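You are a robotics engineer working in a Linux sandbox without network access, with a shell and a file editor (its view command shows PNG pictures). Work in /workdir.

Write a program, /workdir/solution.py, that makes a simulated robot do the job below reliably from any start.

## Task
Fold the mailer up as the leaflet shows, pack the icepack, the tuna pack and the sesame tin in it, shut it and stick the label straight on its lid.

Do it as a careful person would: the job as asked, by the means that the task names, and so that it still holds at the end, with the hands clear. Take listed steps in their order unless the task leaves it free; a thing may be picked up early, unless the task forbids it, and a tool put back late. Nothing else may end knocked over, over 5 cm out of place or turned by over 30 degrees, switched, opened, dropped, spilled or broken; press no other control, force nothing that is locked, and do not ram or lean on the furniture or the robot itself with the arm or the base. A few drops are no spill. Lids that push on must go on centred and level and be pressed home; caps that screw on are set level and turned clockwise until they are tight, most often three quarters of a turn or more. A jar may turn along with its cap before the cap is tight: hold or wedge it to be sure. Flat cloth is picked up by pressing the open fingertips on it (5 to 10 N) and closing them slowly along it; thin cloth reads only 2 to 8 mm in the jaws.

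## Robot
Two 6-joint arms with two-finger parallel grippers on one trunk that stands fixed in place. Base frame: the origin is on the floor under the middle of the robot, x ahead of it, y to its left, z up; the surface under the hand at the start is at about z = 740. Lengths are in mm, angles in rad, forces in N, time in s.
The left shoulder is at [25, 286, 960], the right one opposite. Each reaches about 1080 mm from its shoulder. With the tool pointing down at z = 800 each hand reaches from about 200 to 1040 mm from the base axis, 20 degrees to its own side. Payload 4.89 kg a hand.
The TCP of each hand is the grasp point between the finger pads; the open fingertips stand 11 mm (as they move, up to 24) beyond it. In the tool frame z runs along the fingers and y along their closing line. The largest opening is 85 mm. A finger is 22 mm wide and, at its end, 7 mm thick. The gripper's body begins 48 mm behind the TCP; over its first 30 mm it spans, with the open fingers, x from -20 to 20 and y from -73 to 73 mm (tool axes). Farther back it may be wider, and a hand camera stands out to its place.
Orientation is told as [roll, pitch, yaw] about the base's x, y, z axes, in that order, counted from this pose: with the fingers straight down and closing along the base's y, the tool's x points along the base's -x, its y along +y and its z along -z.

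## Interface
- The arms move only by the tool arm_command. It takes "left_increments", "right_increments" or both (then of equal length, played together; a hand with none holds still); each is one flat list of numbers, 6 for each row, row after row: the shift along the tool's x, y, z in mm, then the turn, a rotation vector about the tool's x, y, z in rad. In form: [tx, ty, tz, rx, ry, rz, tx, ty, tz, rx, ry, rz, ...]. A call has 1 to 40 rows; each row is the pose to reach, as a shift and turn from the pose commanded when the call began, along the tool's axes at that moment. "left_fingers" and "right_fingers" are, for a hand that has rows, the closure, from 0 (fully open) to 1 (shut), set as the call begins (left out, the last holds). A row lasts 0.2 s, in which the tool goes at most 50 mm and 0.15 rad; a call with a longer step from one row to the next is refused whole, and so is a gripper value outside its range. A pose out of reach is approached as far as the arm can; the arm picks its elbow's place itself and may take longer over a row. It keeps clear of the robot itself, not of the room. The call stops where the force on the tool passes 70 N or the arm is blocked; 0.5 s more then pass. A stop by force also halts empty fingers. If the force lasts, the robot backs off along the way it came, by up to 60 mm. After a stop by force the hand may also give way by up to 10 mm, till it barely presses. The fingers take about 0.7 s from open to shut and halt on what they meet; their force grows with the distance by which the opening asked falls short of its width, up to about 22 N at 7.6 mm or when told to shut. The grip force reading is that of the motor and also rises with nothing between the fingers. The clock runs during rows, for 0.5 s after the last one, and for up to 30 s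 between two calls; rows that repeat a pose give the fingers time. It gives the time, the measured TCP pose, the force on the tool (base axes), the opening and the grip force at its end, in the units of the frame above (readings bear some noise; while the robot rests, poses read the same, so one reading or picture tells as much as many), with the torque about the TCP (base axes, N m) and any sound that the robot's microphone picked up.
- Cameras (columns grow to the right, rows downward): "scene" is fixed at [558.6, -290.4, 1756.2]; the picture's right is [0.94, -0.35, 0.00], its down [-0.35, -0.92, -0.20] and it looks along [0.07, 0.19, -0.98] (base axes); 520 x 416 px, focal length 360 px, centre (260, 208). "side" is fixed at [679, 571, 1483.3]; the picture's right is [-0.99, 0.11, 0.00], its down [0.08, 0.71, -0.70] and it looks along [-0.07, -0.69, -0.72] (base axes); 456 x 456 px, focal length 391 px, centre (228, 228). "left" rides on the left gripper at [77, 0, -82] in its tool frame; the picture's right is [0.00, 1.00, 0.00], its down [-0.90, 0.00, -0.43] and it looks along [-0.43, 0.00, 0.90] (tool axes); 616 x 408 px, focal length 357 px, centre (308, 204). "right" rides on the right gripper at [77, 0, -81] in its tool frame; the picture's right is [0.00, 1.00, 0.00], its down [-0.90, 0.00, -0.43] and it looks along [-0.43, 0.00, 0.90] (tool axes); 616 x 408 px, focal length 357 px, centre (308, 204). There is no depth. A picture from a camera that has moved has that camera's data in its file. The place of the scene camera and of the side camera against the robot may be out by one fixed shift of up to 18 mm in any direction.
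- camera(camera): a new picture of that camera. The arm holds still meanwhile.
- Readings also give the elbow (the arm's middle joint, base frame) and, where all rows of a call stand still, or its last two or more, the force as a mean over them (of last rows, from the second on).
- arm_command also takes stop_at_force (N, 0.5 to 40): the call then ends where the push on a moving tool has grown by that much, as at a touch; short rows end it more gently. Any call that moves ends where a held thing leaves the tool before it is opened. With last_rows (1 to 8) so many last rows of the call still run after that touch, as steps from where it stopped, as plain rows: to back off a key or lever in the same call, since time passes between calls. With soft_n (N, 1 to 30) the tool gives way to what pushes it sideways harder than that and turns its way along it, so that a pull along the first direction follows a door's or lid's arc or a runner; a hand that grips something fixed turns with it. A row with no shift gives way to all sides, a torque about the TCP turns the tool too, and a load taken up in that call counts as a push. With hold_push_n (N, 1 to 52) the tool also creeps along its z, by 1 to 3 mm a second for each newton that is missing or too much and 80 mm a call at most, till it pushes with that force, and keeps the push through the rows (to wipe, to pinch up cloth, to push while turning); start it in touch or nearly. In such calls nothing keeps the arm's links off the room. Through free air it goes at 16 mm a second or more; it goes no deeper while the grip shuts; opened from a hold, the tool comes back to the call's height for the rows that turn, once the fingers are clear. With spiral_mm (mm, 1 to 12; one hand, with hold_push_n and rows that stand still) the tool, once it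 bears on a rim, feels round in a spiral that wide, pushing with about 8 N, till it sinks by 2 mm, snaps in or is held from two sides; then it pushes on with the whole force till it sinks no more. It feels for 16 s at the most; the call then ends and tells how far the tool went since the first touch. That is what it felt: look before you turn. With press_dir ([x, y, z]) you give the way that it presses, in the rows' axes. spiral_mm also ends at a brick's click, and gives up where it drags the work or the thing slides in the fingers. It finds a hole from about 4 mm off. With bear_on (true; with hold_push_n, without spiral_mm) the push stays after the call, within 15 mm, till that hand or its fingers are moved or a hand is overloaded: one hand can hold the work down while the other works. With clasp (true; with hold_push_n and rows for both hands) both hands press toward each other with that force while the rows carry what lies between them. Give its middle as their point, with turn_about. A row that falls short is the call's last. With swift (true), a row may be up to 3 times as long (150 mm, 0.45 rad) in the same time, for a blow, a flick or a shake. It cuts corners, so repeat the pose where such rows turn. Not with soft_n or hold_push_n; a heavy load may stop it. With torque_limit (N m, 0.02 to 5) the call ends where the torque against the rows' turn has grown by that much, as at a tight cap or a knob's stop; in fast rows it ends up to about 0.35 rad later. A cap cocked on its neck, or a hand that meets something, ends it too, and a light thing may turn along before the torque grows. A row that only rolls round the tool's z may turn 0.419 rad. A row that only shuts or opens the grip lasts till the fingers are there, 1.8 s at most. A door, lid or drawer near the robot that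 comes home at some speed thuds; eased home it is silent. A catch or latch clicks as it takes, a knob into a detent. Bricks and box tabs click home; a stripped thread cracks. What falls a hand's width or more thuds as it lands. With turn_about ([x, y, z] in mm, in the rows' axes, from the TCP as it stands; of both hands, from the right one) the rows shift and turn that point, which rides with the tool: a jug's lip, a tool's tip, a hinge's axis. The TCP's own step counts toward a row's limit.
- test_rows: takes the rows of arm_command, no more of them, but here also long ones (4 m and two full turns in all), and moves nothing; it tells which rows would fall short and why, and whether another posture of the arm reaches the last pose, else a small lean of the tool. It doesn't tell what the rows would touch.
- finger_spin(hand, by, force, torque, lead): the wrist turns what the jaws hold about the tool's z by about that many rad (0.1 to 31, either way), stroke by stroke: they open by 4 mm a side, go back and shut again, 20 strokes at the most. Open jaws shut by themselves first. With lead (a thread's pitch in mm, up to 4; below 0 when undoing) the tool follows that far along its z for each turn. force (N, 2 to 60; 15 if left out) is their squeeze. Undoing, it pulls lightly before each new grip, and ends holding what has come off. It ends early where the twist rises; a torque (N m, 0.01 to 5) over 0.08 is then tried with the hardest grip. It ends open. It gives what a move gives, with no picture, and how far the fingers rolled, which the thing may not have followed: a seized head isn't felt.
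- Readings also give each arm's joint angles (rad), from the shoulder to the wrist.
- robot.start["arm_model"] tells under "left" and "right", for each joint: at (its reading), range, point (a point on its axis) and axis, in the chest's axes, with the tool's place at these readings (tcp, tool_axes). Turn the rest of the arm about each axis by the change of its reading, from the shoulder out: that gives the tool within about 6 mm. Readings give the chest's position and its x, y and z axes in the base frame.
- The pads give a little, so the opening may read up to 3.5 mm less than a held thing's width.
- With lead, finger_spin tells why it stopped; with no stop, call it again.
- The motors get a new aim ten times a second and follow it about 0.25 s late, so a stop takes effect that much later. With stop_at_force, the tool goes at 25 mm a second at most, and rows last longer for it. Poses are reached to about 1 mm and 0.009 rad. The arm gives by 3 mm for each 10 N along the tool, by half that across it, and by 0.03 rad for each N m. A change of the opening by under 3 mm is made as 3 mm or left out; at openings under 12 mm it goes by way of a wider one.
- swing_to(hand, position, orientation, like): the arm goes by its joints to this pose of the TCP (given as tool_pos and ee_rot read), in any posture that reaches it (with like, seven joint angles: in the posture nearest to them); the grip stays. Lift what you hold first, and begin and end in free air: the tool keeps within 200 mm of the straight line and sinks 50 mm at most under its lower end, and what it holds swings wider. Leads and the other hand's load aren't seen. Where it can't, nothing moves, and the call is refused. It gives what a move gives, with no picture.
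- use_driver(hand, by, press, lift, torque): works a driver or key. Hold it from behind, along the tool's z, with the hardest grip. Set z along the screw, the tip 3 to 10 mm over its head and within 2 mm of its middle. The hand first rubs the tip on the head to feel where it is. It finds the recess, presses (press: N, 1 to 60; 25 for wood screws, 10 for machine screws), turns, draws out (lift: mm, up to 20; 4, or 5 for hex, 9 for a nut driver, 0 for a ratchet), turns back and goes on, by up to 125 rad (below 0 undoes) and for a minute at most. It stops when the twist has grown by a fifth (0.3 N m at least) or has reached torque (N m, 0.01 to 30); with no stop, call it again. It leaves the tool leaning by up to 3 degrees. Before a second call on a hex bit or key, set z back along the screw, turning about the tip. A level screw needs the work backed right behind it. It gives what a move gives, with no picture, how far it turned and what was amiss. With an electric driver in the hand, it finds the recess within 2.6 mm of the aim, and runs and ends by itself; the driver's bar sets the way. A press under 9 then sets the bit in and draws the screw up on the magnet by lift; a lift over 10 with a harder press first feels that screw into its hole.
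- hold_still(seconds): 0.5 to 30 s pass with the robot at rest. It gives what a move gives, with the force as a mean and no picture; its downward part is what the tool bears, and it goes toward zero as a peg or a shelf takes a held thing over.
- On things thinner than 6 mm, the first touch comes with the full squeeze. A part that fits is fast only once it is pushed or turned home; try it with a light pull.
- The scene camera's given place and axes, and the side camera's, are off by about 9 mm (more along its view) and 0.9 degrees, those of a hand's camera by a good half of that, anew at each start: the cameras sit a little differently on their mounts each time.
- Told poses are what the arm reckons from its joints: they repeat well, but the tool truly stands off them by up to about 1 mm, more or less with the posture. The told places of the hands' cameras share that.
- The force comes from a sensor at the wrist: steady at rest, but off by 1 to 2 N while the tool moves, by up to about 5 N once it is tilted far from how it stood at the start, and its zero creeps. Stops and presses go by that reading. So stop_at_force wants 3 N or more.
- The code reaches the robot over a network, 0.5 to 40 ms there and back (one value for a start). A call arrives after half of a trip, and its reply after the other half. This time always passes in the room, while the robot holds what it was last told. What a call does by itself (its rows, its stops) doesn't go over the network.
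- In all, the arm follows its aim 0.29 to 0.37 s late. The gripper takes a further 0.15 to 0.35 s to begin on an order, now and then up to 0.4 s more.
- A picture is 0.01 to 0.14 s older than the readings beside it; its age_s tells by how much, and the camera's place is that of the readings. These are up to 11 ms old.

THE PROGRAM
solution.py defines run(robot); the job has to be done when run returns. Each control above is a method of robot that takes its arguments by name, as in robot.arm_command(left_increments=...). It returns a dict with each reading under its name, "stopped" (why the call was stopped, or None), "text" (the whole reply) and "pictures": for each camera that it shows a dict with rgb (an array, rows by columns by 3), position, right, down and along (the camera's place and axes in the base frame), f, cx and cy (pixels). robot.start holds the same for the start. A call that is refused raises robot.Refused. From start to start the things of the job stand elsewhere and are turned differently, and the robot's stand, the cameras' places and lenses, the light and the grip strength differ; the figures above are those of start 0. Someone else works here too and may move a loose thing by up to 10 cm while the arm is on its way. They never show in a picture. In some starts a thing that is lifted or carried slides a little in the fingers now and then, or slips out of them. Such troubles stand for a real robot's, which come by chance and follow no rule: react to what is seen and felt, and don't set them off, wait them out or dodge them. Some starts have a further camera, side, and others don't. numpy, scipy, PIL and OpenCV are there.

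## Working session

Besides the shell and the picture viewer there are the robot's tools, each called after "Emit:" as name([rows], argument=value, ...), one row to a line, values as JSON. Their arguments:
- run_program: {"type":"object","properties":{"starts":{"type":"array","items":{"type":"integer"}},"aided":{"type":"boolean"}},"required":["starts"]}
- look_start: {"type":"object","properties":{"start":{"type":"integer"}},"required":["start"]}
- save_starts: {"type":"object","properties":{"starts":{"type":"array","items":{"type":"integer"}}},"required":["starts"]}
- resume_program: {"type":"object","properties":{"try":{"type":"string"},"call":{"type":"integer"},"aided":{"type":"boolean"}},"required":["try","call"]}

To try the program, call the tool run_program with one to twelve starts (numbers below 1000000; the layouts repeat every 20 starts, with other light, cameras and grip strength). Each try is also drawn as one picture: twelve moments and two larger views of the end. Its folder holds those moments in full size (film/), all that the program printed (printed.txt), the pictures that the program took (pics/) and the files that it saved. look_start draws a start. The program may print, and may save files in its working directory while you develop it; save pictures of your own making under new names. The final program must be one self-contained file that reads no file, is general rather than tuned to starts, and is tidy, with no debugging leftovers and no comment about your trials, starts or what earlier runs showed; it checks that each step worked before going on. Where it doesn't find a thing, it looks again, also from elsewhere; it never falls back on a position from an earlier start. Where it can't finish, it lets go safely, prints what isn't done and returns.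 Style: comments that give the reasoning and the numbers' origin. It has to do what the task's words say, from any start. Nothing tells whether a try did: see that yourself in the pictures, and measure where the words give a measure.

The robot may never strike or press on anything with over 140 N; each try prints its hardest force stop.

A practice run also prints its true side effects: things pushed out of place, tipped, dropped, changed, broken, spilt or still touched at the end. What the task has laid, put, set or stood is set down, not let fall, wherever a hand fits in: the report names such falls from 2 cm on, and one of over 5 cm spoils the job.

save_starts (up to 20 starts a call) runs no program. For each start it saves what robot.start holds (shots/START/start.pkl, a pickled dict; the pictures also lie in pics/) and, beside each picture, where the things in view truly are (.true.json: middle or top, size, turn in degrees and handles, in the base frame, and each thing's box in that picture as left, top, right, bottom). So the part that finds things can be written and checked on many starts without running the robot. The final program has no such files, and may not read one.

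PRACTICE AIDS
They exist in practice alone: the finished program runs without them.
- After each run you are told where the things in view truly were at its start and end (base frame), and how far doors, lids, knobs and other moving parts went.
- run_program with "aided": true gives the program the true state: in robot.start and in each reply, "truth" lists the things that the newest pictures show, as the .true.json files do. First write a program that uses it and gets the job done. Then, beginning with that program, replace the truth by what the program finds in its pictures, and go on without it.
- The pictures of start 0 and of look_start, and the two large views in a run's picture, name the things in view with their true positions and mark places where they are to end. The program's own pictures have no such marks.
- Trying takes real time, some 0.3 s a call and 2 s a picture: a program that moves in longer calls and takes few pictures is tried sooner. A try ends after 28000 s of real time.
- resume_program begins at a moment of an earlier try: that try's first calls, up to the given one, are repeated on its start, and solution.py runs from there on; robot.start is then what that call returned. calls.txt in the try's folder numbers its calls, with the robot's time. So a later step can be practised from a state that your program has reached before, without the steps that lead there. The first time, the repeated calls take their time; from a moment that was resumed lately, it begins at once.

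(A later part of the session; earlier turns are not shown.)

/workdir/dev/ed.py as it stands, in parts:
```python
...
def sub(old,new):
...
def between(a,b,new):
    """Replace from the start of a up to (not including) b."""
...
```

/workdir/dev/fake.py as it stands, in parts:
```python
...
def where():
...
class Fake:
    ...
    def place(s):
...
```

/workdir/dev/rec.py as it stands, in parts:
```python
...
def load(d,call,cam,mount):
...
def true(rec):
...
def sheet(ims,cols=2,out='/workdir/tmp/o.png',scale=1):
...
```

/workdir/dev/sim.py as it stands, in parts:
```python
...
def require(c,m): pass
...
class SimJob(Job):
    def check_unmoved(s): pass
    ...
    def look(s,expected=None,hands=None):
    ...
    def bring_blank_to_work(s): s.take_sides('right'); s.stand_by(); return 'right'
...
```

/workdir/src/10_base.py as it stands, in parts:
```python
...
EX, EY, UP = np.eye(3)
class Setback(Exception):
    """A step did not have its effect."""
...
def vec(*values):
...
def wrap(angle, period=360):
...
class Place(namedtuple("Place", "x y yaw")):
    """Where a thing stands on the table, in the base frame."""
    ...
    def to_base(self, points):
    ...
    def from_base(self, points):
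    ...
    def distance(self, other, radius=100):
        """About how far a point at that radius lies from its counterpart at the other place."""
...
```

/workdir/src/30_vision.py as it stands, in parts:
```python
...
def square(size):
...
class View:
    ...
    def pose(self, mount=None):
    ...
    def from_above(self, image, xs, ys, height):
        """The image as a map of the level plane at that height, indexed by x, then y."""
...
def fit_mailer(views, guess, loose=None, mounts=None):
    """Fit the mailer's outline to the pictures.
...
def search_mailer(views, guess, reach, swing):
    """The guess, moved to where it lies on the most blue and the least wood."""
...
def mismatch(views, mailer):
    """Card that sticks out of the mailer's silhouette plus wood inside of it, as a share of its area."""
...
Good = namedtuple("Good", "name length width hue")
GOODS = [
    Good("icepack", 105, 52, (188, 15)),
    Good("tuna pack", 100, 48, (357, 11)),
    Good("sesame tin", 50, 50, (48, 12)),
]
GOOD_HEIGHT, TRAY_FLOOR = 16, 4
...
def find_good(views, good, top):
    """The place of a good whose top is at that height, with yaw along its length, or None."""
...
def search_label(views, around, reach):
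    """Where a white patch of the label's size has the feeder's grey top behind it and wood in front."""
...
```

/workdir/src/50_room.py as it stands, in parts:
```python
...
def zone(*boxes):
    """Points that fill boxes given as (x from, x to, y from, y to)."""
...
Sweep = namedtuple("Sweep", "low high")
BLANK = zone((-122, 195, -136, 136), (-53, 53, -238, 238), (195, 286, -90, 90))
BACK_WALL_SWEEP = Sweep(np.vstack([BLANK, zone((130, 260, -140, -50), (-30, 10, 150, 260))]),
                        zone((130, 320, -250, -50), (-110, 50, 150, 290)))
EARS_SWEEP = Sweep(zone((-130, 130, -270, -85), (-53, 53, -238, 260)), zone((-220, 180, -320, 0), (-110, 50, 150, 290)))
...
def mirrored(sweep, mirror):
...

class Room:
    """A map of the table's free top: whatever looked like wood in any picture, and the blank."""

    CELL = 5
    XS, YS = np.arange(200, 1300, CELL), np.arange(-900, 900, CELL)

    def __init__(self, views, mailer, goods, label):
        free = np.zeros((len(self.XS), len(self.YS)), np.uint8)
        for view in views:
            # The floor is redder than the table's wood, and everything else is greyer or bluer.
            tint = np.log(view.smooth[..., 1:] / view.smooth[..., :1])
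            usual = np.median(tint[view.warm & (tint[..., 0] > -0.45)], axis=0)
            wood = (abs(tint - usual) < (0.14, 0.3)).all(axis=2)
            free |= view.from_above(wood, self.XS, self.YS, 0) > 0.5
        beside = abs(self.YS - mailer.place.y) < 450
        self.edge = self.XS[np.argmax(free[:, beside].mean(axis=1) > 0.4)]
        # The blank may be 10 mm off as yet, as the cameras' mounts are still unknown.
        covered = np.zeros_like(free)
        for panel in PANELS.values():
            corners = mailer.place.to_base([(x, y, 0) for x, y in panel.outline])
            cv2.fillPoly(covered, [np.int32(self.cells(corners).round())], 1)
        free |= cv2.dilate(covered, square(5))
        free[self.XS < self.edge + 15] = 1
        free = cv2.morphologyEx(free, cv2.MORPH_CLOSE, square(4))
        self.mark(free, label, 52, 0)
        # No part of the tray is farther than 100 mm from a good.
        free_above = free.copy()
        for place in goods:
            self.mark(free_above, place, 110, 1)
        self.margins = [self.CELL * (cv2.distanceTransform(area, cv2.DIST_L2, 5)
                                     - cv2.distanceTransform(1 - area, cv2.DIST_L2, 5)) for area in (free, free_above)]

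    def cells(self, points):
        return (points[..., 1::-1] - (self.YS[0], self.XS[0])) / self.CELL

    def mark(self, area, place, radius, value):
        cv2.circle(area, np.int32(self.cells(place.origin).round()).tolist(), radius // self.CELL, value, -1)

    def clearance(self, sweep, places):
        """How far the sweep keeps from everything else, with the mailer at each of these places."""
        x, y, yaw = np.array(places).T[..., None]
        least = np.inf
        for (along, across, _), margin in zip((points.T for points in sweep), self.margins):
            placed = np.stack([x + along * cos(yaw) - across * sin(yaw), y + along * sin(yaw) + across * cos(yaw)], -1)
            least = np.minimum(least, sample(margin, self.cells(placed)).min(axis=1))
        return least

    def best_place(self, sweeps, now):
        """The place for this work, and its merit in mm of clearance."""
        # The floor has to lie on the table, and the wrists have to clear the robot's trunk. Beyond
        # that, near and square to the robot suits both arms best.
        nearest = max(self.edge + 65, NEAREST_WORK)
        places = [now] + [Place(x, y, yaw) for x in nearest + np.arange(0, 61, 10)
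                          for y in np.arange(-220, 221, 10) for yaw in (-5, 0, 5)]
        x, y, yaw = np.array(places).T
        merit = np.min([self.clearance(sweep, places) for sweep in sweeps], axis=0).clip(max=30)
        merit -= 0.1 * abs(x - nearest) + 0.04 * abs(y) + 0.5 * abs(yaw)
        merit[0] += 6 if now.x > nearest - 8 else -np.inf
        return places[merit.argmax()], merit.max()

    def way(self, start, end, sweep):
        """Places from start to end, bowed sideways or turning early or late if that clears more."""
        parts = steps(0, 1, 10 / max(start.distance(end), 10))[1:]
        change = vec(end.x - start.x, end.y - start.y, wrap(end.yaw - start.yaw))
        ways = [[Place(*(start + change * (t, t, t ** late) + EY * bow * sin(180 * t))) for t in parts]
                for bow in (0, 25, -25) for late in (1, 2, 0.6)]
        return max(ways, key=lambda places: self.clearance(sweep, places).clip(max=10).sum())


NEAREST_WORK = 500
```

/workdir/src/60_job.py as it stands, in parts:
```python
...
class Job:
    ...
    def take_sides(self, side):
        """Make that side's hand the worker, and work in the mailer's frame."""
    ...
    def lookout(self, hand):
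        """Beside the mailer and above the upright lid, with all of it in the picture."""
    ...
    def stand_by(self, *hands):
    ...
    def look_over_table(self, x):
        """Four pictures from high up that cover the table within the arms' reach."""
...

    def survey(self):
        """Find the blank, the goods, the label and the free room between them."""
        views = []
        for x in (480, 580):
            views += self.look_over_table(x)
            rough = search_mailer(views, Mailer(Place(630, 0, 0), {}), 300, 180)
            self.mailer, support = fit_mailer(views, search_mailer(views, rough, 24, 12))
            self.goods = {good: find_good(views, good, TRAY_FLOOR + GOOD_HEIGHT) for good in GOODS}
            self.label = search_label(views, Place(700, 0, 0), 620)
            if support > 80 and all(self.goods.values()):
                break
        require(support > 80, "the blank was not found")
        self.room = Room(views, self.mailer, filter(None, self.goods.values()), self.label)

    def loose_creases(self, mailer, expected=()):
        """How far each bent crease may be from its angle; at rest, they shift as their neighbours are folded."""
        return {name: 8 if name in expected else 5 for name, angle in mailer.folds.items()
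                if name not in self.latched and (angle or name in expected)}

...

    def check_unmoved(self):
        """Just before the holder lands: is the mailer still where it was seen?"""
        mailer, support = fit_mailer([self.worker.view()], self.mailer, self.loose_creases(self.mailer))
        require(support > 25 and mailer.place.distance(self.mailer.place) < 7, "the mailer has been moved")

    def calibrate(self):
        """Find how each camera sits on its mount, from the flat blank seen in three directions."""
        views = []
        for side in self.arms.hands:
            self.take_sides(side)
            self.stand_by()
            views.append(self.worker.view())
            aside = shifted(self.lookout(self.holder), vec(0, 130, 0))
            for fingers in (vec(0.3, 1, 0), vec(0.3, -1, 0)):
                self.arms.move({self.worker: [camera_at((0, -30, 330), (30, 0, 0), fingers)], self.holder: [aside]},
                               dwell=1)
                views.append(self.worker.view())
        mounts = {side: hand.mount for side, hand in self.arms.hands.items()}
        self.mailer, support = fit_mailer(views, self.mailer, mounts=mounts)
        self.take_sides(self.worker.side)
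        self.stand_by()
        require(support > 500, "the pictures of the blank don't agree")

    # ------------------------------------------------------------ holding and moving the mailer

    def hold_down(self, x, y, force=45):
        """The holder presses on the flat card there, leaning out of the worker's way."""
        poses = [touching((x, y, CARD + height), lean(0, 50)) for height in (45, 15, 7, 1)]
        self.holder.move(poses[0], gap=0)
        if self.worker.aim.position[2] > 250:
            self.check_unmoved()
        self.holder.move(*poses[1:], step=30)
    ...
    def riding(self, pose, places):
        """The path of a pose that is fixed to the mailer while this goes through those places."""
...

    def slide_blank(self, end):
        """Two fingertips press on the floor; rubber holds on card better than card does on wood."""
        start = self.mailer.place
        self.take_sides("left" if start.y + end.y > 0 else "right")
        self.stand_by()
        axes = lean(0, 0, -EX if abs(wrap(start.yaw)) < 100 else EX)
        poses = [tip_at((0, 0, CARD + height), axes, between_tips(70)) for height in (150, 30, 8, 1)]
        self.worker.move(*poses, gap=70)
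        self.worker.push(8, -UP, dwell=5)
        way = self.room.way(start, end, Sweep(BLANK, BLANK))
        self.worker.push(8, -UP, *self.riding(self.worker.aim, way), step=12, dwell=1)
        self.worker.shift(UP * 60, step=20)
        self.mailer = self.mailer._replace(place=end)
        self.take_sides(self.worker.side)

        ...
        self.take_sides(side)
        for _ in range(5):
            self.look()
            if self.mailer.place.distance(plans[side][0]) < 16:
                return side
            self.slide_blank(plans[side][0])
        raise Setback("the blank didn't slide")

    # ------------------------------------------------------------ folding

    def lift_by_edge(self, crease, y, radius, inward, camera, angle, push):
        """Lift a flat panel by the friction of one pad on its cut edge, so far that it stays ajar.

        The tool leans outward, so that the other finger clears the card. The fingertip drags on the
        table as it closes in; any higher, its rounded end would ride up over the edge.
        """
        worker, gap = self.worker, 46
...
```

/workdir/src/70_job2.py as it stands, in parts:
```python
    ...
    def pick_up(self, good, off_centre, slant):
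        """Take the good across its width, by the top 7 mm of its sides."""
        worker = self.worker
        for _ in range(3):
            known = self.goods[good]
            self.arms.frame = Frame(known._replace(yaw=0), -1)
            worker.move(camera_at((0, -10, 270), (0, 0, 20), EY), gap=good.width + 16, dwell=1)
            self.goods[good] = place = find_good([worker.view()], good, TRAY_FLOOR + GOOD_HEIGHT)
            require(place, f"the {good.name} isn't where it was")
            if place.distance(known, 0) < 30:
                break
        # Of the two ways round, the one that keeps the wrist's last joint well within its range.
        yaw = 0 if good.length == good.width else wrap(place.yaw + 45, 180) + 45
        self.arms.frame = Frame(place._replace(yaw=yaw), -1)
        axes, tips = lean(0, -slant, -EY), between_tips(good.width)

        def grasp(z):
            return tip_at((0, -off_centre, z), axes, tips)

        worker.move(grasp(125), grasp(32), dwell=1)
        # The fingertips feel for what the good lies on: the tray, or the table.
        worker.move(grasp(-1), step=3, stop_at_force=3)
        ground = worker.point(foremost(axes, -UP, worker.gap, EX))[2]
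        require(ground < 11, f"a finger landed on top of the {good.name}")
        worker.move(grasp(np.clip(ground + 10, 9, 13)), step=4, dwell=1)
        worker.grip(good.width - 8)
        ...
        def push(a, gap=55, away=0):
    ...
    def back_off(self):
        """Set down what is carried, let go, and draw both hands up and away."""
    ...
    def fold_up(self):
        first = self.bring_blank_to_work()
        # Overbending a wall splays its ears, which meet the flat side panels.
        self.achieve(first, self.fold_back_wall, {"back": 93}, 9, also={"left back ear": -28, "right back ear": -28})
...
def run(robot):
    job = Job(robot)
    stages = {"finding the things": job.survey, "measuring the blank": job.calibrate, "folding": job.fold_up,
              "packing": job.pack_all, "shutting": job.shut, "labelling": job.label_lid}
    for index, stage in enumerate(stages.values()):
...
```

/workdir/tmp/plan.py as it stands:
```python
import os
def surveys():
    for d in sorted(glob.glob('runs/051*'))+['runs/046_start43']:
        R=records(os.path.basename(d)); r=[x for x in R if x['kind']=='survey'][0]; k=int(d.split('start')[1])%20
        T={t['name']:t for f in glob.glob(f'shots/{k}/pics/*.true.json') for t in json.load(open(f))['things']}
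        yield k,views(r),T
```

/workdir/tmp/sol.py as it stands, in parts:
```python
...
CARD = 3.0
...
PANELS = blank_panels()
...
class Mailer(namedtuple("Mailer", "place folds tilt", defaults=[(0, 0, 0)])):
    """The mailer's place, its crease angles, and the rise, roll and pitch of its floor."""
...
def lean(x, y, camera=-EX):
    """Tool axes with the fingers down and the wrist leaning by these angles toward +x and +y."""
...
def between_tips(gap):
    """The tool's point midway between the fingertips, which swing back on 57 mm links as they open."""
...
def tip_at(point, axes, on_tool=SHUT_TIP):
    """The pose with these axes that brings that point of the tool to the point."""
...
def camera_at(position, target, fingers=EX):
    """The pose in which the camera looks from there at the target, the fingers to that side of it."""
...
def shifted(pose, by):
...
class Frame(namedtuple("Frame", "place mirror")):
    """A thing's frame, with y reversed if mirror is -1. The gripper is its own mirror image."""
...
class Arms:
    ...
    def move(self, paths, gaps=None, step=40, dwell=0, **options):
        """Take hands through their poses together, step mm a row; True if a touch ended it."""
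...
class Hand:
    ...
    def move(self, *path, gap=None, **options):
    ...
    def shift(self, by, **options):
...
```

View /workdir/start0/pics/000_scene.png

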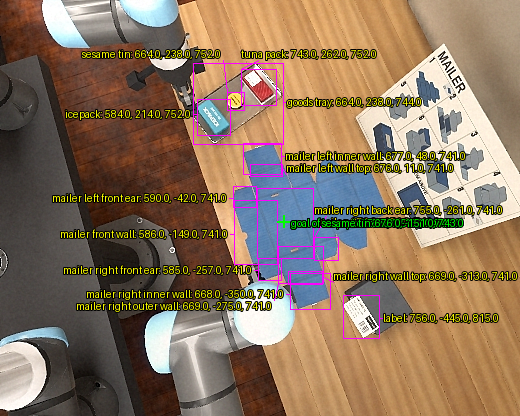

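```bash
cd /workdir && cat > tmp/maps.py <<'EOF'
def truths(k):
    return {t['name']:t for f in glob.glob(f'shots/{k}/pics/*.true.json') for t in json.load(open(f))['things']}
ims=[]; store={}
for k,V,T in surveys():
    rough = search_mailer(V, Mailer(Place(630, 0, 0), {}), 300, 180)
    m, support = fit_mailer(V, search_mailer(V, rough, 24, 12))
    goods = {good: find_good(V, good, TRAY_FLOOR + GOOD_HEIGHT) for good in GOODS}
    label = search_label(V, Place(700, 0, 0), 620)
    store[k]=(m,goods,label)
    room=Room(V,m,goods.values(),label)
    im=np.dstack([np.uint8(room.margins[0]>0)*255,np.uint8(room.margins[1]>0)*255,np.uint8(room.margins[0]>0)*255]).copy()
    im=cv2.resize(im,None,fx=2,fy=2,interpolation=cv2.INTER_NEAREST)
    def poly(pl,hx,hy,col):
        c=pl.to_base([(a*hx,b*hy,0) for a,b in((1,1),(1,-1),(-1,-1),(-1,1))]); cv2.polylines(im,[np.int32(room.cells(c)*2)],True,col,1)
    g=list(goods.values()); tin=T['sesame tin']['centre']; d=np.subtract(T['tuna pack']['centre'],T['icepack']['centre'])
    poly(Place(*tin[:2],np.degrees(np.arctan2(d[1],d[0]))),130,70,(0,0,255))
    L=Place(*T['label']['centre'][:2],T['label']['yaw']+90); poly(Place(*L.to_base((60,0,0))[:2],L.yaw),60,59,(0,0,255))
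    cv2.line(im,(0,int((room.edge-200)/5*2)),(720,int((room.edge-200)/5*2)),(255,0,0),1)
    im=im[::-1,::-1].copy(); cv2.putText(im,str(k),(5,25),0,0.9,(0,0,255),2); ims.append(im)
    print(k,room.edge,[np.array(p) for p in g],np.array(label),np.array(L))
sheet(ims,3,scale=0.7)
EOF
cat tmp/plan.py tmp/maps.py | python3 dev/rec.py
```

```text
0 490 [array([580.2, 213.1, -73.1]), array([738.5, 262.9, -73.3]), array([661. , 237.7, -90. ])] [ 747.7 -453.1   12. ] [ 756. -445.   11.]
2 355 [array([604.9, 442.2,  42.5]), array([494.3, 562.3,  42. ]), array([551.9, 502.5, -90. ])] [ 580.8 -250.4   36. ] [ 582. -248.   31.]
4 450 [array([689.8, 538.8,  -6. ]), array([672.6, 379. ,  -5.8]), array([682.3, 451.9,   0. ])] [ 688.1 -226.5    6. ] [ 685. -226.    4.]
6 545 [array([713.1, 412.4,  29.9]), array([798.7, 271.8,  30.6]), array([756.9, 342.5,   0. ])] [ 807.3 -488.8   48. ] [ 807. -489.   28.]
8 395 [array([516.3, 492.6,  45. ]), array([631.1, 371.6,  45. ]), array([575.3, 435.1, -90. ])] [ 676.2 -321.9  -30. ] [ 666. -319.  -25.]
12 365 [array([673.7, 360.4,  -1.6]), array([678.2, 522.4,  -1.5]), array([676. , 435.4, -90. ])] [ 759.6 -345.8    6. ] [ 760. -329.   17.]
14 395 [array([809.2, 318.1, -48.4]), array([695.1, 220.1, -48.8]), array([757.3, 273.3,   0. ])] [ 688.1 -417.3   36. ] [ 694. -414.   26.]
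15 545 [array([918.1, 320.1,  31.4]), array([846.3, 476.4,  32.3]), array([887.1, 390.4,  10.6])] [ 783.5 -369.6   54. ] [ 765. -360.   12.]
17 345 [array([574.4, 484.6, -90. ]), array([409.1, 484.1, -90. ]), array([494.7, 486.4, -45. ])] [ 628.5 -214.6  -12. ] [ 629. -214.  -10.]
19 495 [array([747.9, 334.6, -90. ]), array([587.6, 336.9, -90. ]), array([669.6, 337.3,  20.6])] [ 759.6 -357.7  -12. ] [ 765. -362.  -10.]
3 400 [array([798.2, 206. ,  40.1]), array([694.8, 329.7,  41.1]), array([749.3, 266.2, -45. ])] [ 592.7 -465.    18. ] [ 595. -463.   15.]
```

View /workdir/tmp/o.png

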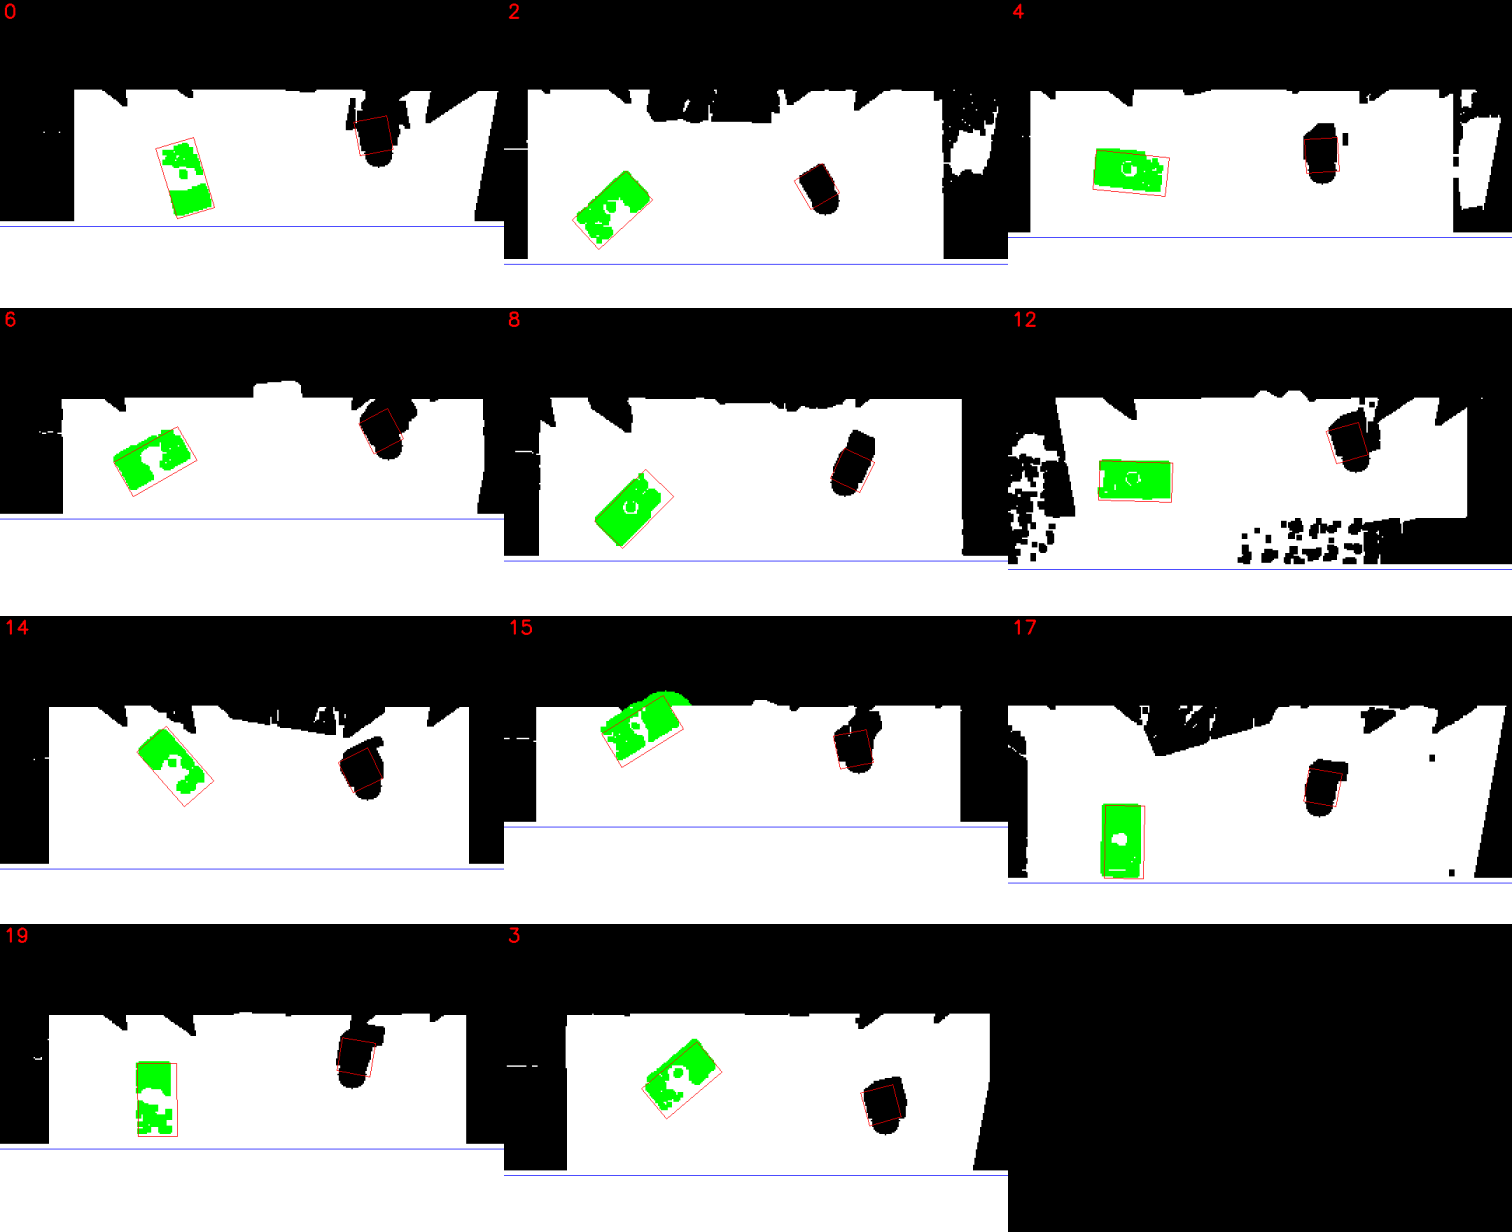

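```bash
cd /workdir && cat tmp/plan.py - <<'EOF' | python3 dev/rec.py
ims=[]
for k,V,T in surveys():
    if k in (12,0,4,6): ims+=[np.uint8(v.rgb[...,::-1]) for v in (V[1],V[2])]
sheet(ims,2,scale=0.8)
EOF
```

```text
(no output)
```

View /workdir/tmp/o.png

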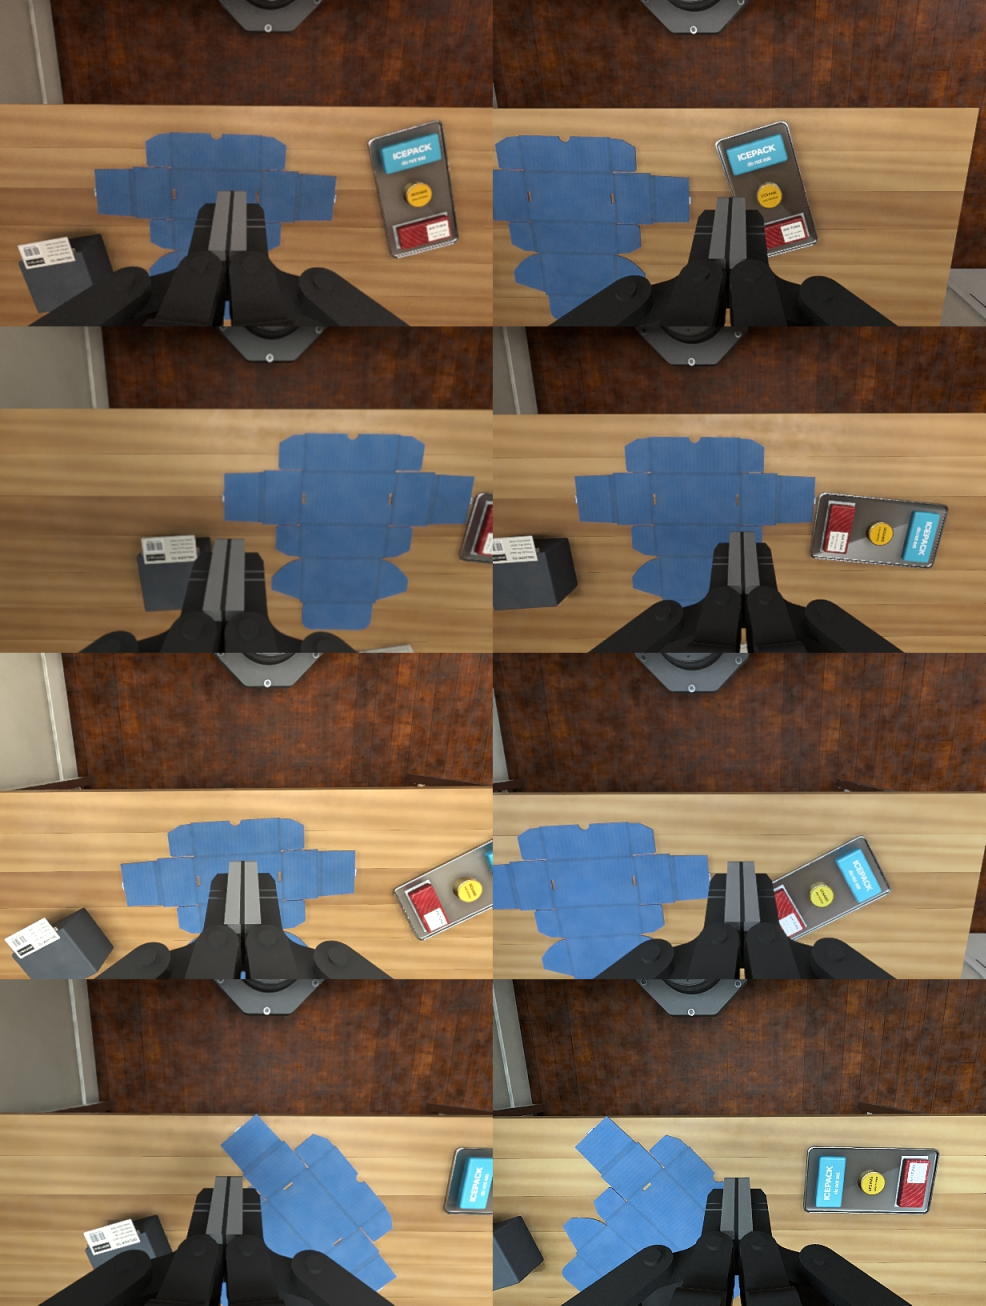

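```bash
cd /workdir && cat tmp/plan.py - <<'EOF' | python3 dev/rec.py
E=[510,375,360,395,475,475,570,370,390,495,360,500,530,540,390,550,510,340,390,510]
for k,V,T in surveys():
    out=[]
    for v in V:
        g=v.smooth[...,1]; b=g/np.percentile(g[v.warm],85); y=v.pose()[0][1]
        ys=y+np.arange(-300,300,5)
        fl=v.from_above(b,np.arange(330,max(E[k]-25,332),2),ys,0); tb=v.from_above(np.where(v.warm,b,np.nan),np.arange(E[k]+25,900,5),ys,0)
        tb=tb[tb>0]
        out.append(f"floor {np.percentile(fl,50):.2f},{np.percentile(fl,85):.2f} table {np.percentile(tb,0.5):.2f},{np.percentile(tb,5):.2f}")
    print(k,' | '.join(out))
EOF
```

```text
0 floor 0.37,0.42 table 0.17,0.23 | floor 0.30,0.35 table 0.35,0.64 | floor 0.34,0.39 table 0.31,0.43 | floor 0.32,0.53 table 0.35,0.68
2 floor 0.28,0.72 table 0.37,0.65 | floor 0.22,0.84 table 0.49,0.57 | floor 0.30,0.76 table 0.45,0.64 | floor 0.14,0.75 table 0.42,0.49
4 floor 0.28,0.33 table 0.36,0.74 | floor 0.31,0.40 table 0.37,0.57 | floor 0.28,0.35 table 0.27,0.66 | floor 0.35,0.83 table 0.32,0.53
6 floor 0.32,0.36 table 0.21,0.27 | floor 0.32,0.38 table 0.47,0.79 | floor 0.31,0.36 table 0.59,0.86 | floor 0.34,0.73 table 0.43,0.71
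8 floor 0.29,0.42 table 0.45,0.70 | floor 0.25,0.51 table 0.40,0.57 | floor 0.27,0.41 table 0.40,0.67 | floor 0.26,0.84 table 0.42,0.57
12 floor 0.33,0.38 table 0.54,0.84 | floor 0.33,0.40 table 0.30,0.65 | floor 0.32,0.38 table 0.47,0.82 | floor 0.39,0.68 table 0.33,0.64
14 floor 0.27,0.41 table 0.23,0.41 | floor 0.23,0.46 table 0.28,0.53 | floor 0.24,0.41 table 0.23,0.39 | floor 0.26,0.84 table 0.36,0.63
15 floor 0.32,0.36 table 0.51,0.82 | floor 0.31,0.37 table 0.39,0.63 | floor 0.32,0.37 table 0.54,0.83 | floor 0.35,0.89 table 0.54,0.73
17 floor 0.32,0.38 table 0.30,0.40 | floor 0.17,0.35 table 0.27,0.36 | floor 0.26,0.38 table 0.30,0.40 | floor 0.21,0.74 table 0.27,0.33
19 floor 0.30,0.34 table 0.41,0.78 | floor 0.29,0.35 table 0.31,0.66 | floor 0.29,0.33 table 0.29,0.68 | floor 0.32,0.81 table 0.46,0.66
3 floor 0.29,0.39 table 0.13,0.22 | floor 0.26,0.47 table 0.27,0.55 | floor 0.25,0.39 table 0.27,0.53 | floor 0.31,0.77 table 0.32,0.58
```

```bash
cd /workdir && cat dev/ed.py && python3 - <<'EOF'
s=open('src/50_room.py').read()
a=s.index('class Room:'); b=s.index('    def clearance(')
s=s[:a]+'''class Room:
    """A map of the table's free top: whatever looked like wood in any picture, and the blank."""

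    CELL = 5
    XS, YS = np.arange(200, 1300, CELL), np.arange(-900, 900, CELL)

    def __init__(self, views, mailer, goods, label):
        free, edges = np.zeros((len(self.XS), len(self.YS)), np.uint8), []
        for view in views:
            # The floor is a third as bright as the table, and everything else is greyer or bluer.
            lit = view.warm & (view.smooth[..., 1] > 0.6 * np.percentile(view.smooth[..., 1][view.warm], 85))
            tint = np.log(view.smooth[..., 1:] / view.smooth[..., :1])
            wood = (abs(tint - np.median(tint[lit], axis=0)) < (0.14, 0.3)).all(axis=2)
            free |= view.from_above(wood, self.XS, self.YS, 0) > 0.5
            table = view.from_above(lit, self.XS, view.pose()[0][1] + np.arange(-300, 300, 10), 0)
            edges.append(self.XS[np.argmax(table.mean(axis=1) > 0.35)])
        self.edge = np.median(edges[:4])
        # The blank may be 10 mm off while the cameras' mounts are unknown.
        for panel in PANELS.values():
            self.mark(free, mailer.place.to_base([(x, y, 0) for x, y in panel.outline]), 10, 1)
        free[self.XS < self.edge + 15] = 1
        free = cv2.morphologyEx(free, cv2.MORPH_CLOSE, square(4))
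        self.mark(free, label.to_base(RIM_OF_LABEL), 15, 0)
        # The shiny tray mirrors the wood in places. It reaches 70 and 48 mm from a long good's middle.
        free_above = free.copy()
        tray = [place.to_base(zone((-70, 70, -48, 48))) for good, place in goods.items() if place and not good.round]
        if tray:
            self.mark(free, np.vstack(tray), 0, 0)
            self.mark(free_above, np.vstack(tray), 30, 1)
        self.margins = [self.CELL * (cv2.distanceTransform(area, cv2.DIST_L2, 5)
                                     - cv2.distanceTransform(1 - area, cv2.DIST_L2, 5)) for area in (free, free_above)]

    def cells(self, points):
        return (points[..., 1::-1] - (self.YS[0], self.XS[0])) / self.CELL

    def mark(self, area, points, margin, value):
        hull = cv2.convexHull(np.int32(self.cells(points).round()))
        cv2.fillConvexPoly(area, hull, value)
        cv2.polylines(area, [hull], True, value, max(2 * margin // self.CELL, 1))

'''+s[b:]
a=s.index('    def best_place('); b=s.index('    def way(')
s=s[:a]+'''    def best_place(self, sweeps, now):
        """The place for this work, and its merit in mm of clearance."""
        nearest = max(self.edge + 70, 505)
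        places = [now] + [Place(x, y, yaw) for x in nearest + np.arange(0, 61, 10)
                          for y in np.arange(-220, 221, 10) for yaw in (-5, 0, 5)]
        x, y, yaw = np.array(places).T
        clearance = np.min([self.clearance(sweep, places) for sweep in sweeps], axis=0)
        # The floor has to lie on the table, and the wrists have to clear the robot's trunk yet be
        # within reach. A finger that feels for the front wall's edge must not meet the table's instead.
        workable = ((x > nearest - 12) & (abs(yaw) < 8) & (np.hypot(x + 100, abs(y) + 160) < 790)
                    & (abs(x - self.edge - 126) > 9))
        # Beyond that, near and square to the robot suits both arms best.
        merit = clearance.clip(max=30) - 0.1 * abs(x - nearest) - 0.04 * abs(y) - 0.5 * abs(yaw) - 1000 * ~workable
        stay = workable[0] and (clearance[0] > 14 or merit[0] > merit.max() - 6)
        return now if stay else places[merit.argmax()], merit.max()

'''+s[b:]
s=s.replace('\n\nNEAREST_WORK = 500\n','')
s=s.replace('BACK_WALL_SWEEP = Sweep(np.vstack([BLANK, zone((130, 260, -140, -50), (-30, 10, 150, 260))]),\n                        zone(','WALL_SWEEP = Sweep(np.vstack([BLANK, zone((130, 260, -140, -50), (-30, 10, 150, 260))]),\n                   zone(')
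open('src/50_room.py','w').write(s)
EOF
python3 dev/ed.py <<'EOF'
sub('''Good = namedtuple("Good", "name length width hue")
GOODS = [
    Good("icepack", 105, 52, (188, 15)),
    Good("tuna pack", 100, 48, (357, 11)),
    Good("sesame tin", 50, 50, (48, 12)),
]''','''Good = namedtuple("Good", "name length width hue round")
GOODS = [
    Good("icepack", 105, 52, (188, 15), False),
    Good("tuna pack", 100, 48, (357, 11), False),
    Good("sesame tin", 50, 50, (48, 12), True),
]''')
sub("0 if good.length == good.width else","0 if good.round else")
sub("label.to_base(RIM_OF_LABEL), 15, 0","label.to_base(zone((-23, 23, -45, 45))), 10, 0")
EOF
sed -i 's/Room(V,m,goods.values(),label)/Room(V,m,goods,label)/' tmp/maps.py; sed -i 's/print(k,room.edge,.*/print(k,room.edge,E[k])/; 1i E=[510,375,360,395,475,475,570,370,390,495,360,500,530,540,390,550,510,340,390,510]' tmp/maps.py; sed -i 's/BACK_WALL_SWEEP/WALL_SWEEP/' src/*.py; cat tmp/plan.py tmp/maps.py | python3 dev/rec.py
```

```text
import glob
def sub(old,new):
    hits=[(f,open(f).read()) for f in sorted(glob.glob('/workdir/src/*.py'))]
    hits=[(f,s) for f,s in hits if old in s]
    assert len(hits)==1 and hits[0][1].count(old)==1,(len(hits),old[:70])
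    open(hits[0][0],'w').write(hits[0][1].replace(old,new))
def between(a,b,new):
    """Replace from the start of a up to (not including) b."""
    hits=[(f,s) for f in sorted(glob.glob('/workdir/src/*.py')) for s in [open(f).read()] if a in s]
    assert len(hits)==1 and hits[0][1].count(a)==1,(len(hits),a[:70])
    f,s=hits[0]; i=s.index(a); j=s.index(b,i+1) if b else len(s); open(f,'w').write(s[:i]+new+s[j:])
import sys; exec(sys.stdin.read())
0 495.0 510
2 357.5 360
4 457.5 475
6 555.0 570
8 397.5 390
12 550.0 530
14 397.5 390
15 552.5 550
17 347.5 340
19 497.5 510
3 407.5 395
```

View /workdir/tmp/o.png

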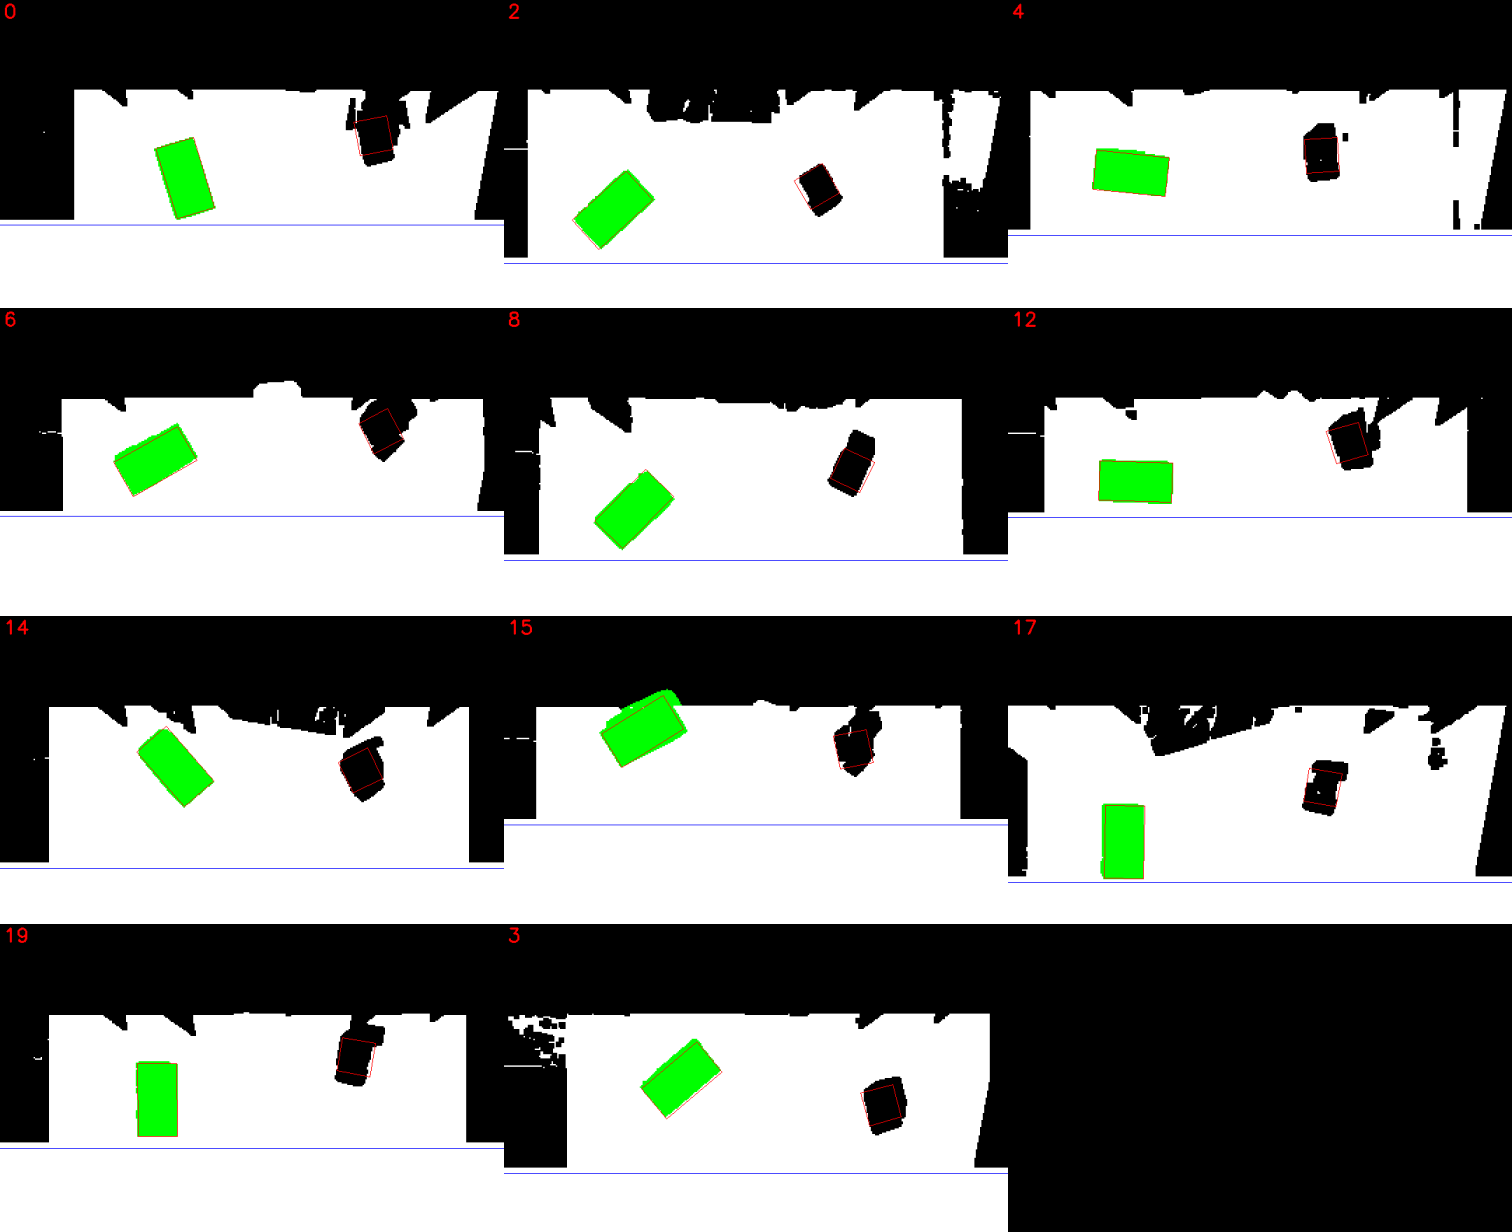

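```bash
cd /workdir && python3 dev/ed.py <<'EOF'
between('    def survey(self):','    def loose_creases','''    def map_table(self, views):
        """Find the blank, the goods, the label and the free room between them; False if one is missing."""
        rough = search_mailer(views, Mailer(Place(630, 0, 0), {}), 300, 180)
        self.mailer, support = fit_mailer(views, search_mailer(views, rough, 24, 12))
        self.goods = {good: find_good(views, good, TRAY_FLOOR + GOOD_HEIGHT) for good in GOODS}
        self.label = search_label(views, Place(700, 0, 0), 620)
        self.room = Room(views, self.mailer, self.goods, self.label)
        self.blank_seen = support > 80
        return self.blank_seen and all(self.goods.values())

    def survey(self):
        views = self.look_over_table(480)
        if not self.map_table(views):
            views += self.look_over_table(580)
            self.map_table(views)
        require(self.blank_seen, "the blank was not found")
        return views

''')
between('    def check_unmoved(self):','    def calibrate','''    def check_unmoved(self, slack=7):
        """Just before a hand lands: is the mailer still where it was seen?"""
        mailer, support = fit_mailer([self.worker.view()], self.mailer, self.loose_creases(self.mailer))
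        require(support > 25 and mailer.place.distance(self.mailer.place) < slack, "the mailer has been moved")

''')
between('    def calibrate(self):','    # ------------------------------------------------------------ holding','''    def calibrate(self):
        """Find how each camera sits on its mount, from the flat blank seen in three directions."""
        views = []
        for side in self.arms.hands:
            self.take_sides(side)
            self.stand_by()
            views.append(self.worker.view())
            aside = shifted(self.lookout(self.holder), vec(0, 130, 0))
            for fingers in (vec(0.3, 1, 0), vec(0.3, -1, 0)):
                self.arms.move({self.worker: [camera_at((0, -30, 330), (30, 0, 0), fingers)], self.holder: [aside]},
                               dwell=1)
                views.append(self.worker.view())
        self.stand_by()
        mounts = {side: hand.mount for side, hand in self.arms.hands.items()}
        self.mailer, support = fit_mailer(views, self.mailer, mounts=mounts)
        if support < 500 or mismatch(views, self.mailer) > 0.01:
            for mount in mounts.values():
                mount[:] = 0
            raise Setback("the pictures of the blank don't agree")

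''')
between('    def slide_blank(self, end):','    # ------------------------------------------------------------ folding','''    def slide(self, end):
        """Two fingertips press on the floor; rubber holds on card better than card does on wood."""
        start, side = self.mailer.place, self.worker.side
        self.take_sides("left" if start.y + end.y > 0 else "right")
        worker, frame = self.worker, self.arms.frame
        aside = Frame(Place(0, 0, 0), frame.mirror).to_base(camera_at((480, 420, 500), (600, 420, 0)))
        # Leaning toward the front keeps the wrist off the lid, once that stands up.
        axes = lean(-10, 0, -EX if abs(wrap(start.yaw)) < 100 else EX)
        poses = [tip_at((-5, 0, CARD + height), axes, between_tips(70)) for height in (250, 30, 8, 1)]
        self.arms.move({worker: [shifted(poses[0], -EX * 60)], self.holder: [frame.from_base(aside)]}, dwell=1)
        self.check_unmoved(25)
        worker.move(*poses, gap=70)
        worker.push(8, -UP, dwell=5)
        way = self.room.way(start, end, Sweep(BLANK, BLANK))
        worker.push(8, -UP, *self.riding(worker.aim, way), step=12, dwell=1)
        worker.shift(UP * 30, step=10)
        self.mailer = self.mailer._replace(place=end)
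        self.take_sides(worker.side)
        worker.move(poses[0])
        self.take_sides(side)

    def make_room(self, sweep):
        """Slide the blank to where the worker has room for this sweep."""
        for _ in range(3):
            end, _ = self.room.best_place([mirrored(sweep, self.arms.frame.mirror)], self.mailer.place)
            if end == self.mailer.place:
                return
            self.slide(end)
            self.look()

    def first_place(self):
        """The side from which to raise the walls, and a place that suits the ears too."""
        ears = [EARS_SWEEP, mirrored(EARS_SWEEP, -1)]
        plans = {side: self.room.best_place([mirrored(WALL_SWEEP, mirror)] + ears, self.mailer.place)
                 for side, mirror in (("right", 1), ("left", -1))}
        side = max(plans, key=lambda name: plans[name][1])
        return side, plans[side][0]

    def prepare(self):
        """Bring the blank within both hands' reach, and calibrate the cameras on it."""
        for _ in range(6):
            try:
                views = self.survey()
                _, place = self.first_place()
                if place.distance(self.mailer.place) > 30:
                    self.slide(place)
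                else:
                    self.calibrate()
                    self.map_table(views)
                    return
            except Setback as setback:
                trouble = setback
                self.back_off()
            else:
                trouble = "the blank didn't slide"
        raise Setback(trouble)

''')
sub('''        worker = self.worker
        self.hold_down(-10, 156)
''','''        worker = self.worker
        self.make_room(WALL_SWEEP)
        self.hold_down(-10, 156)
''')
sub('''        worker = self.worker
        if self.mailer.folds.get("front", 0) < 40:''','''        worker = self.worker
        self.make_room(WALL_SWEEP)
        if self.mailer.folds.get("front", 0) < 40:''')
sub('''        worker = self.worker
        self.hold_down(0, 156, 35)''','''        worker = self.worker
        self.make_room(EARS_SWEEP)
        self.hold_down(0, 156, 35)''')
sub('''        first = self.bring_blank_to_work()
''','''        first, _ = self.first_place()
        self.take_sides(first)
        self.look()
''')
sub('''{"finding the things": job.survey, "measuring the blank": job.calibrate, "folding": job.fold_up,
              "packing": job.pack_all, "shutting": job.shut, "labelling": job.label_lid}''','''{"finding the things": job.prepare, "folding": job.fold_up, "packing": job.pack_all,
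              "shutting": job.shut, "labelling": job.label_lid}''')
# tidy map_table/survey
between('    def map_table(self, views):','    def loose_creases','''    def map_table(self, views):
        """Find the blank, the goods, the label and the free room between them."""
        rough = search_mailer(views, Mailer(Place(630, 0, 0), {}), 300, 180)
        self.mailer, support = fit_mailer(views, search_mailer(views, rough, 24, 12))
        require(support > 80, "the blank was not found")
        self.goods = {good: find_good(views, good, TRAY_FLOOR + GOOD_HEIGHT) for good in GOODS}
        self.label = search_label(views, Place(700, 0, 0), 620)
        self.room = Room(views, self.mailer, self.goods, self.label)

    def survey(self):
        """Map the table, from farther out too if something is missing; returns the pictures."""
        views = self.look_over_table(480)
        with suppress(Setback):
            self.map_table(views)
            if all(self.goods.values()):
                return views
        views += self.look_over_table(580)
        self.map_table(views)
        return views

''')
EOF
cat dev/sim.py | head -80
```

```text
"""Offline: the final code on the MuJoCo stand-in, perception replaced."""
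import sys,glob; sys.path.insert(0,'/workdir/dev')
exec(''.join(open(f).read() for f in sorted(glob.glob('/workdir/src/*.py'))))
SHORT={'mailer front wall':'FW','mailer back wall':'BW','mailer lid':'LID','mailer tuck flap':'TUCK'}
MINE={'front':'FW','back':'BW','lid':'LID','tuck':'TUCK'}
for s_,c_ in (('left','L'),('right','R')):
    for n_,m_,k_ in (('front ear','front ear','fe'),('back ear','back ear','be'),('outer wall','outer','out'),('wall top','top','top'),('inner wall','inner','in'),('lid wing','wing','wing')):
        SHORT[f'mailer {s_} {n_}']=c_+k_; MINE[f'{s_} {m_}']=c_+k_
from fake import Fake
import fake as F
np.set_printoptions(suppress=True,linewidth=200,precision=1)
def require(c,m): pass
Hand.view=lambda s:None
_grip=Hand.grip
Hand.grip=lambda s,gap,dwell=4:_grip(s,gap or 3,dwell)
class NoRoom:
    def best_place(s,sw,now): return now,0
class SimJob(Job):
    def check_unmoved(s): pass
    def lift_by_edge(s,c,*a):
        pad=super().lift_by_edge(c,*a); s.arms.robot.put(**({'BW':10} if c is BACK else {'FW':15})); return pad
    def look(s,expected=None,hands=None):
        s.stand_by(*(hands or ())); r=s.arms.robot
        if expected:
            print('  got',{k:round(np.degrees(r.d.qpos[r.J.index(MINE[k])])) for k in expected})
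            r.put(**{MINE[k]:v for k,v in expected.items()}); s.mailer=s.mailer.folded(expected)
            for k in expected:
                if 'inner' in k: c=MINE[k][0]; r.latch('BW','FW',*[c+k for k in('fe','be','out','top','in')]); s.mailer=s.mailer.folded({'back':89})
    def achieve(s,side,action,*a,**k):
        print('==',getattr(action,'__name__','pack'),side); s.marks.append((getattr(action,'__name__','pack'),side,len(s.arms.robot.trace)))
        k['check']=None; super().achieve(side,action,*a,**k)
    def bring_blank_to_work(s): s.take_sides('right'); s.stand_by(); return 'right'
    def look_at_label(s):
        s.arms.frame=Frame(s.label._replace(yaw=0),1); s.worker.move(camera_at((0,10,300),(0,0,FEEDER_HEIGHT),-EY),gap=0); s.arms.frame=Frame(s.label,1)
    def label_slip(s,v): return Pose(np.zeros(3),np.eye(3))
def fit_mailer(v,g,*a,**k): return g,999
def new(k=3,c=(530,-29),yaw=0):
    import json,pickle
    r=Fake(k,c,np.radians(yaw)); r.quiet=True; j=SimJob(r); j.marks=[]; j.mailer=Mailer(Place(*c,yaw),{}); j.room=NoRoom(); j.take_sides('right')
    T={t['name']:t for f in glob.glob(f'/workdir/shots/{k}/pics/*.true.json') for t in json.load(open(f))['things']}
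    j.goods={g:Place(*T[g.name]['centre'][:2],T[g.name]['yaw']) for g in GOODS}; j.label=Place(*T['label']['centre'][:2],T['label']['yaw']+90); j.T=T
    global find_good
    find_good=lambda v,g,t:j.goods[g]
    return r,j
exec(sys.stdin.read())
```

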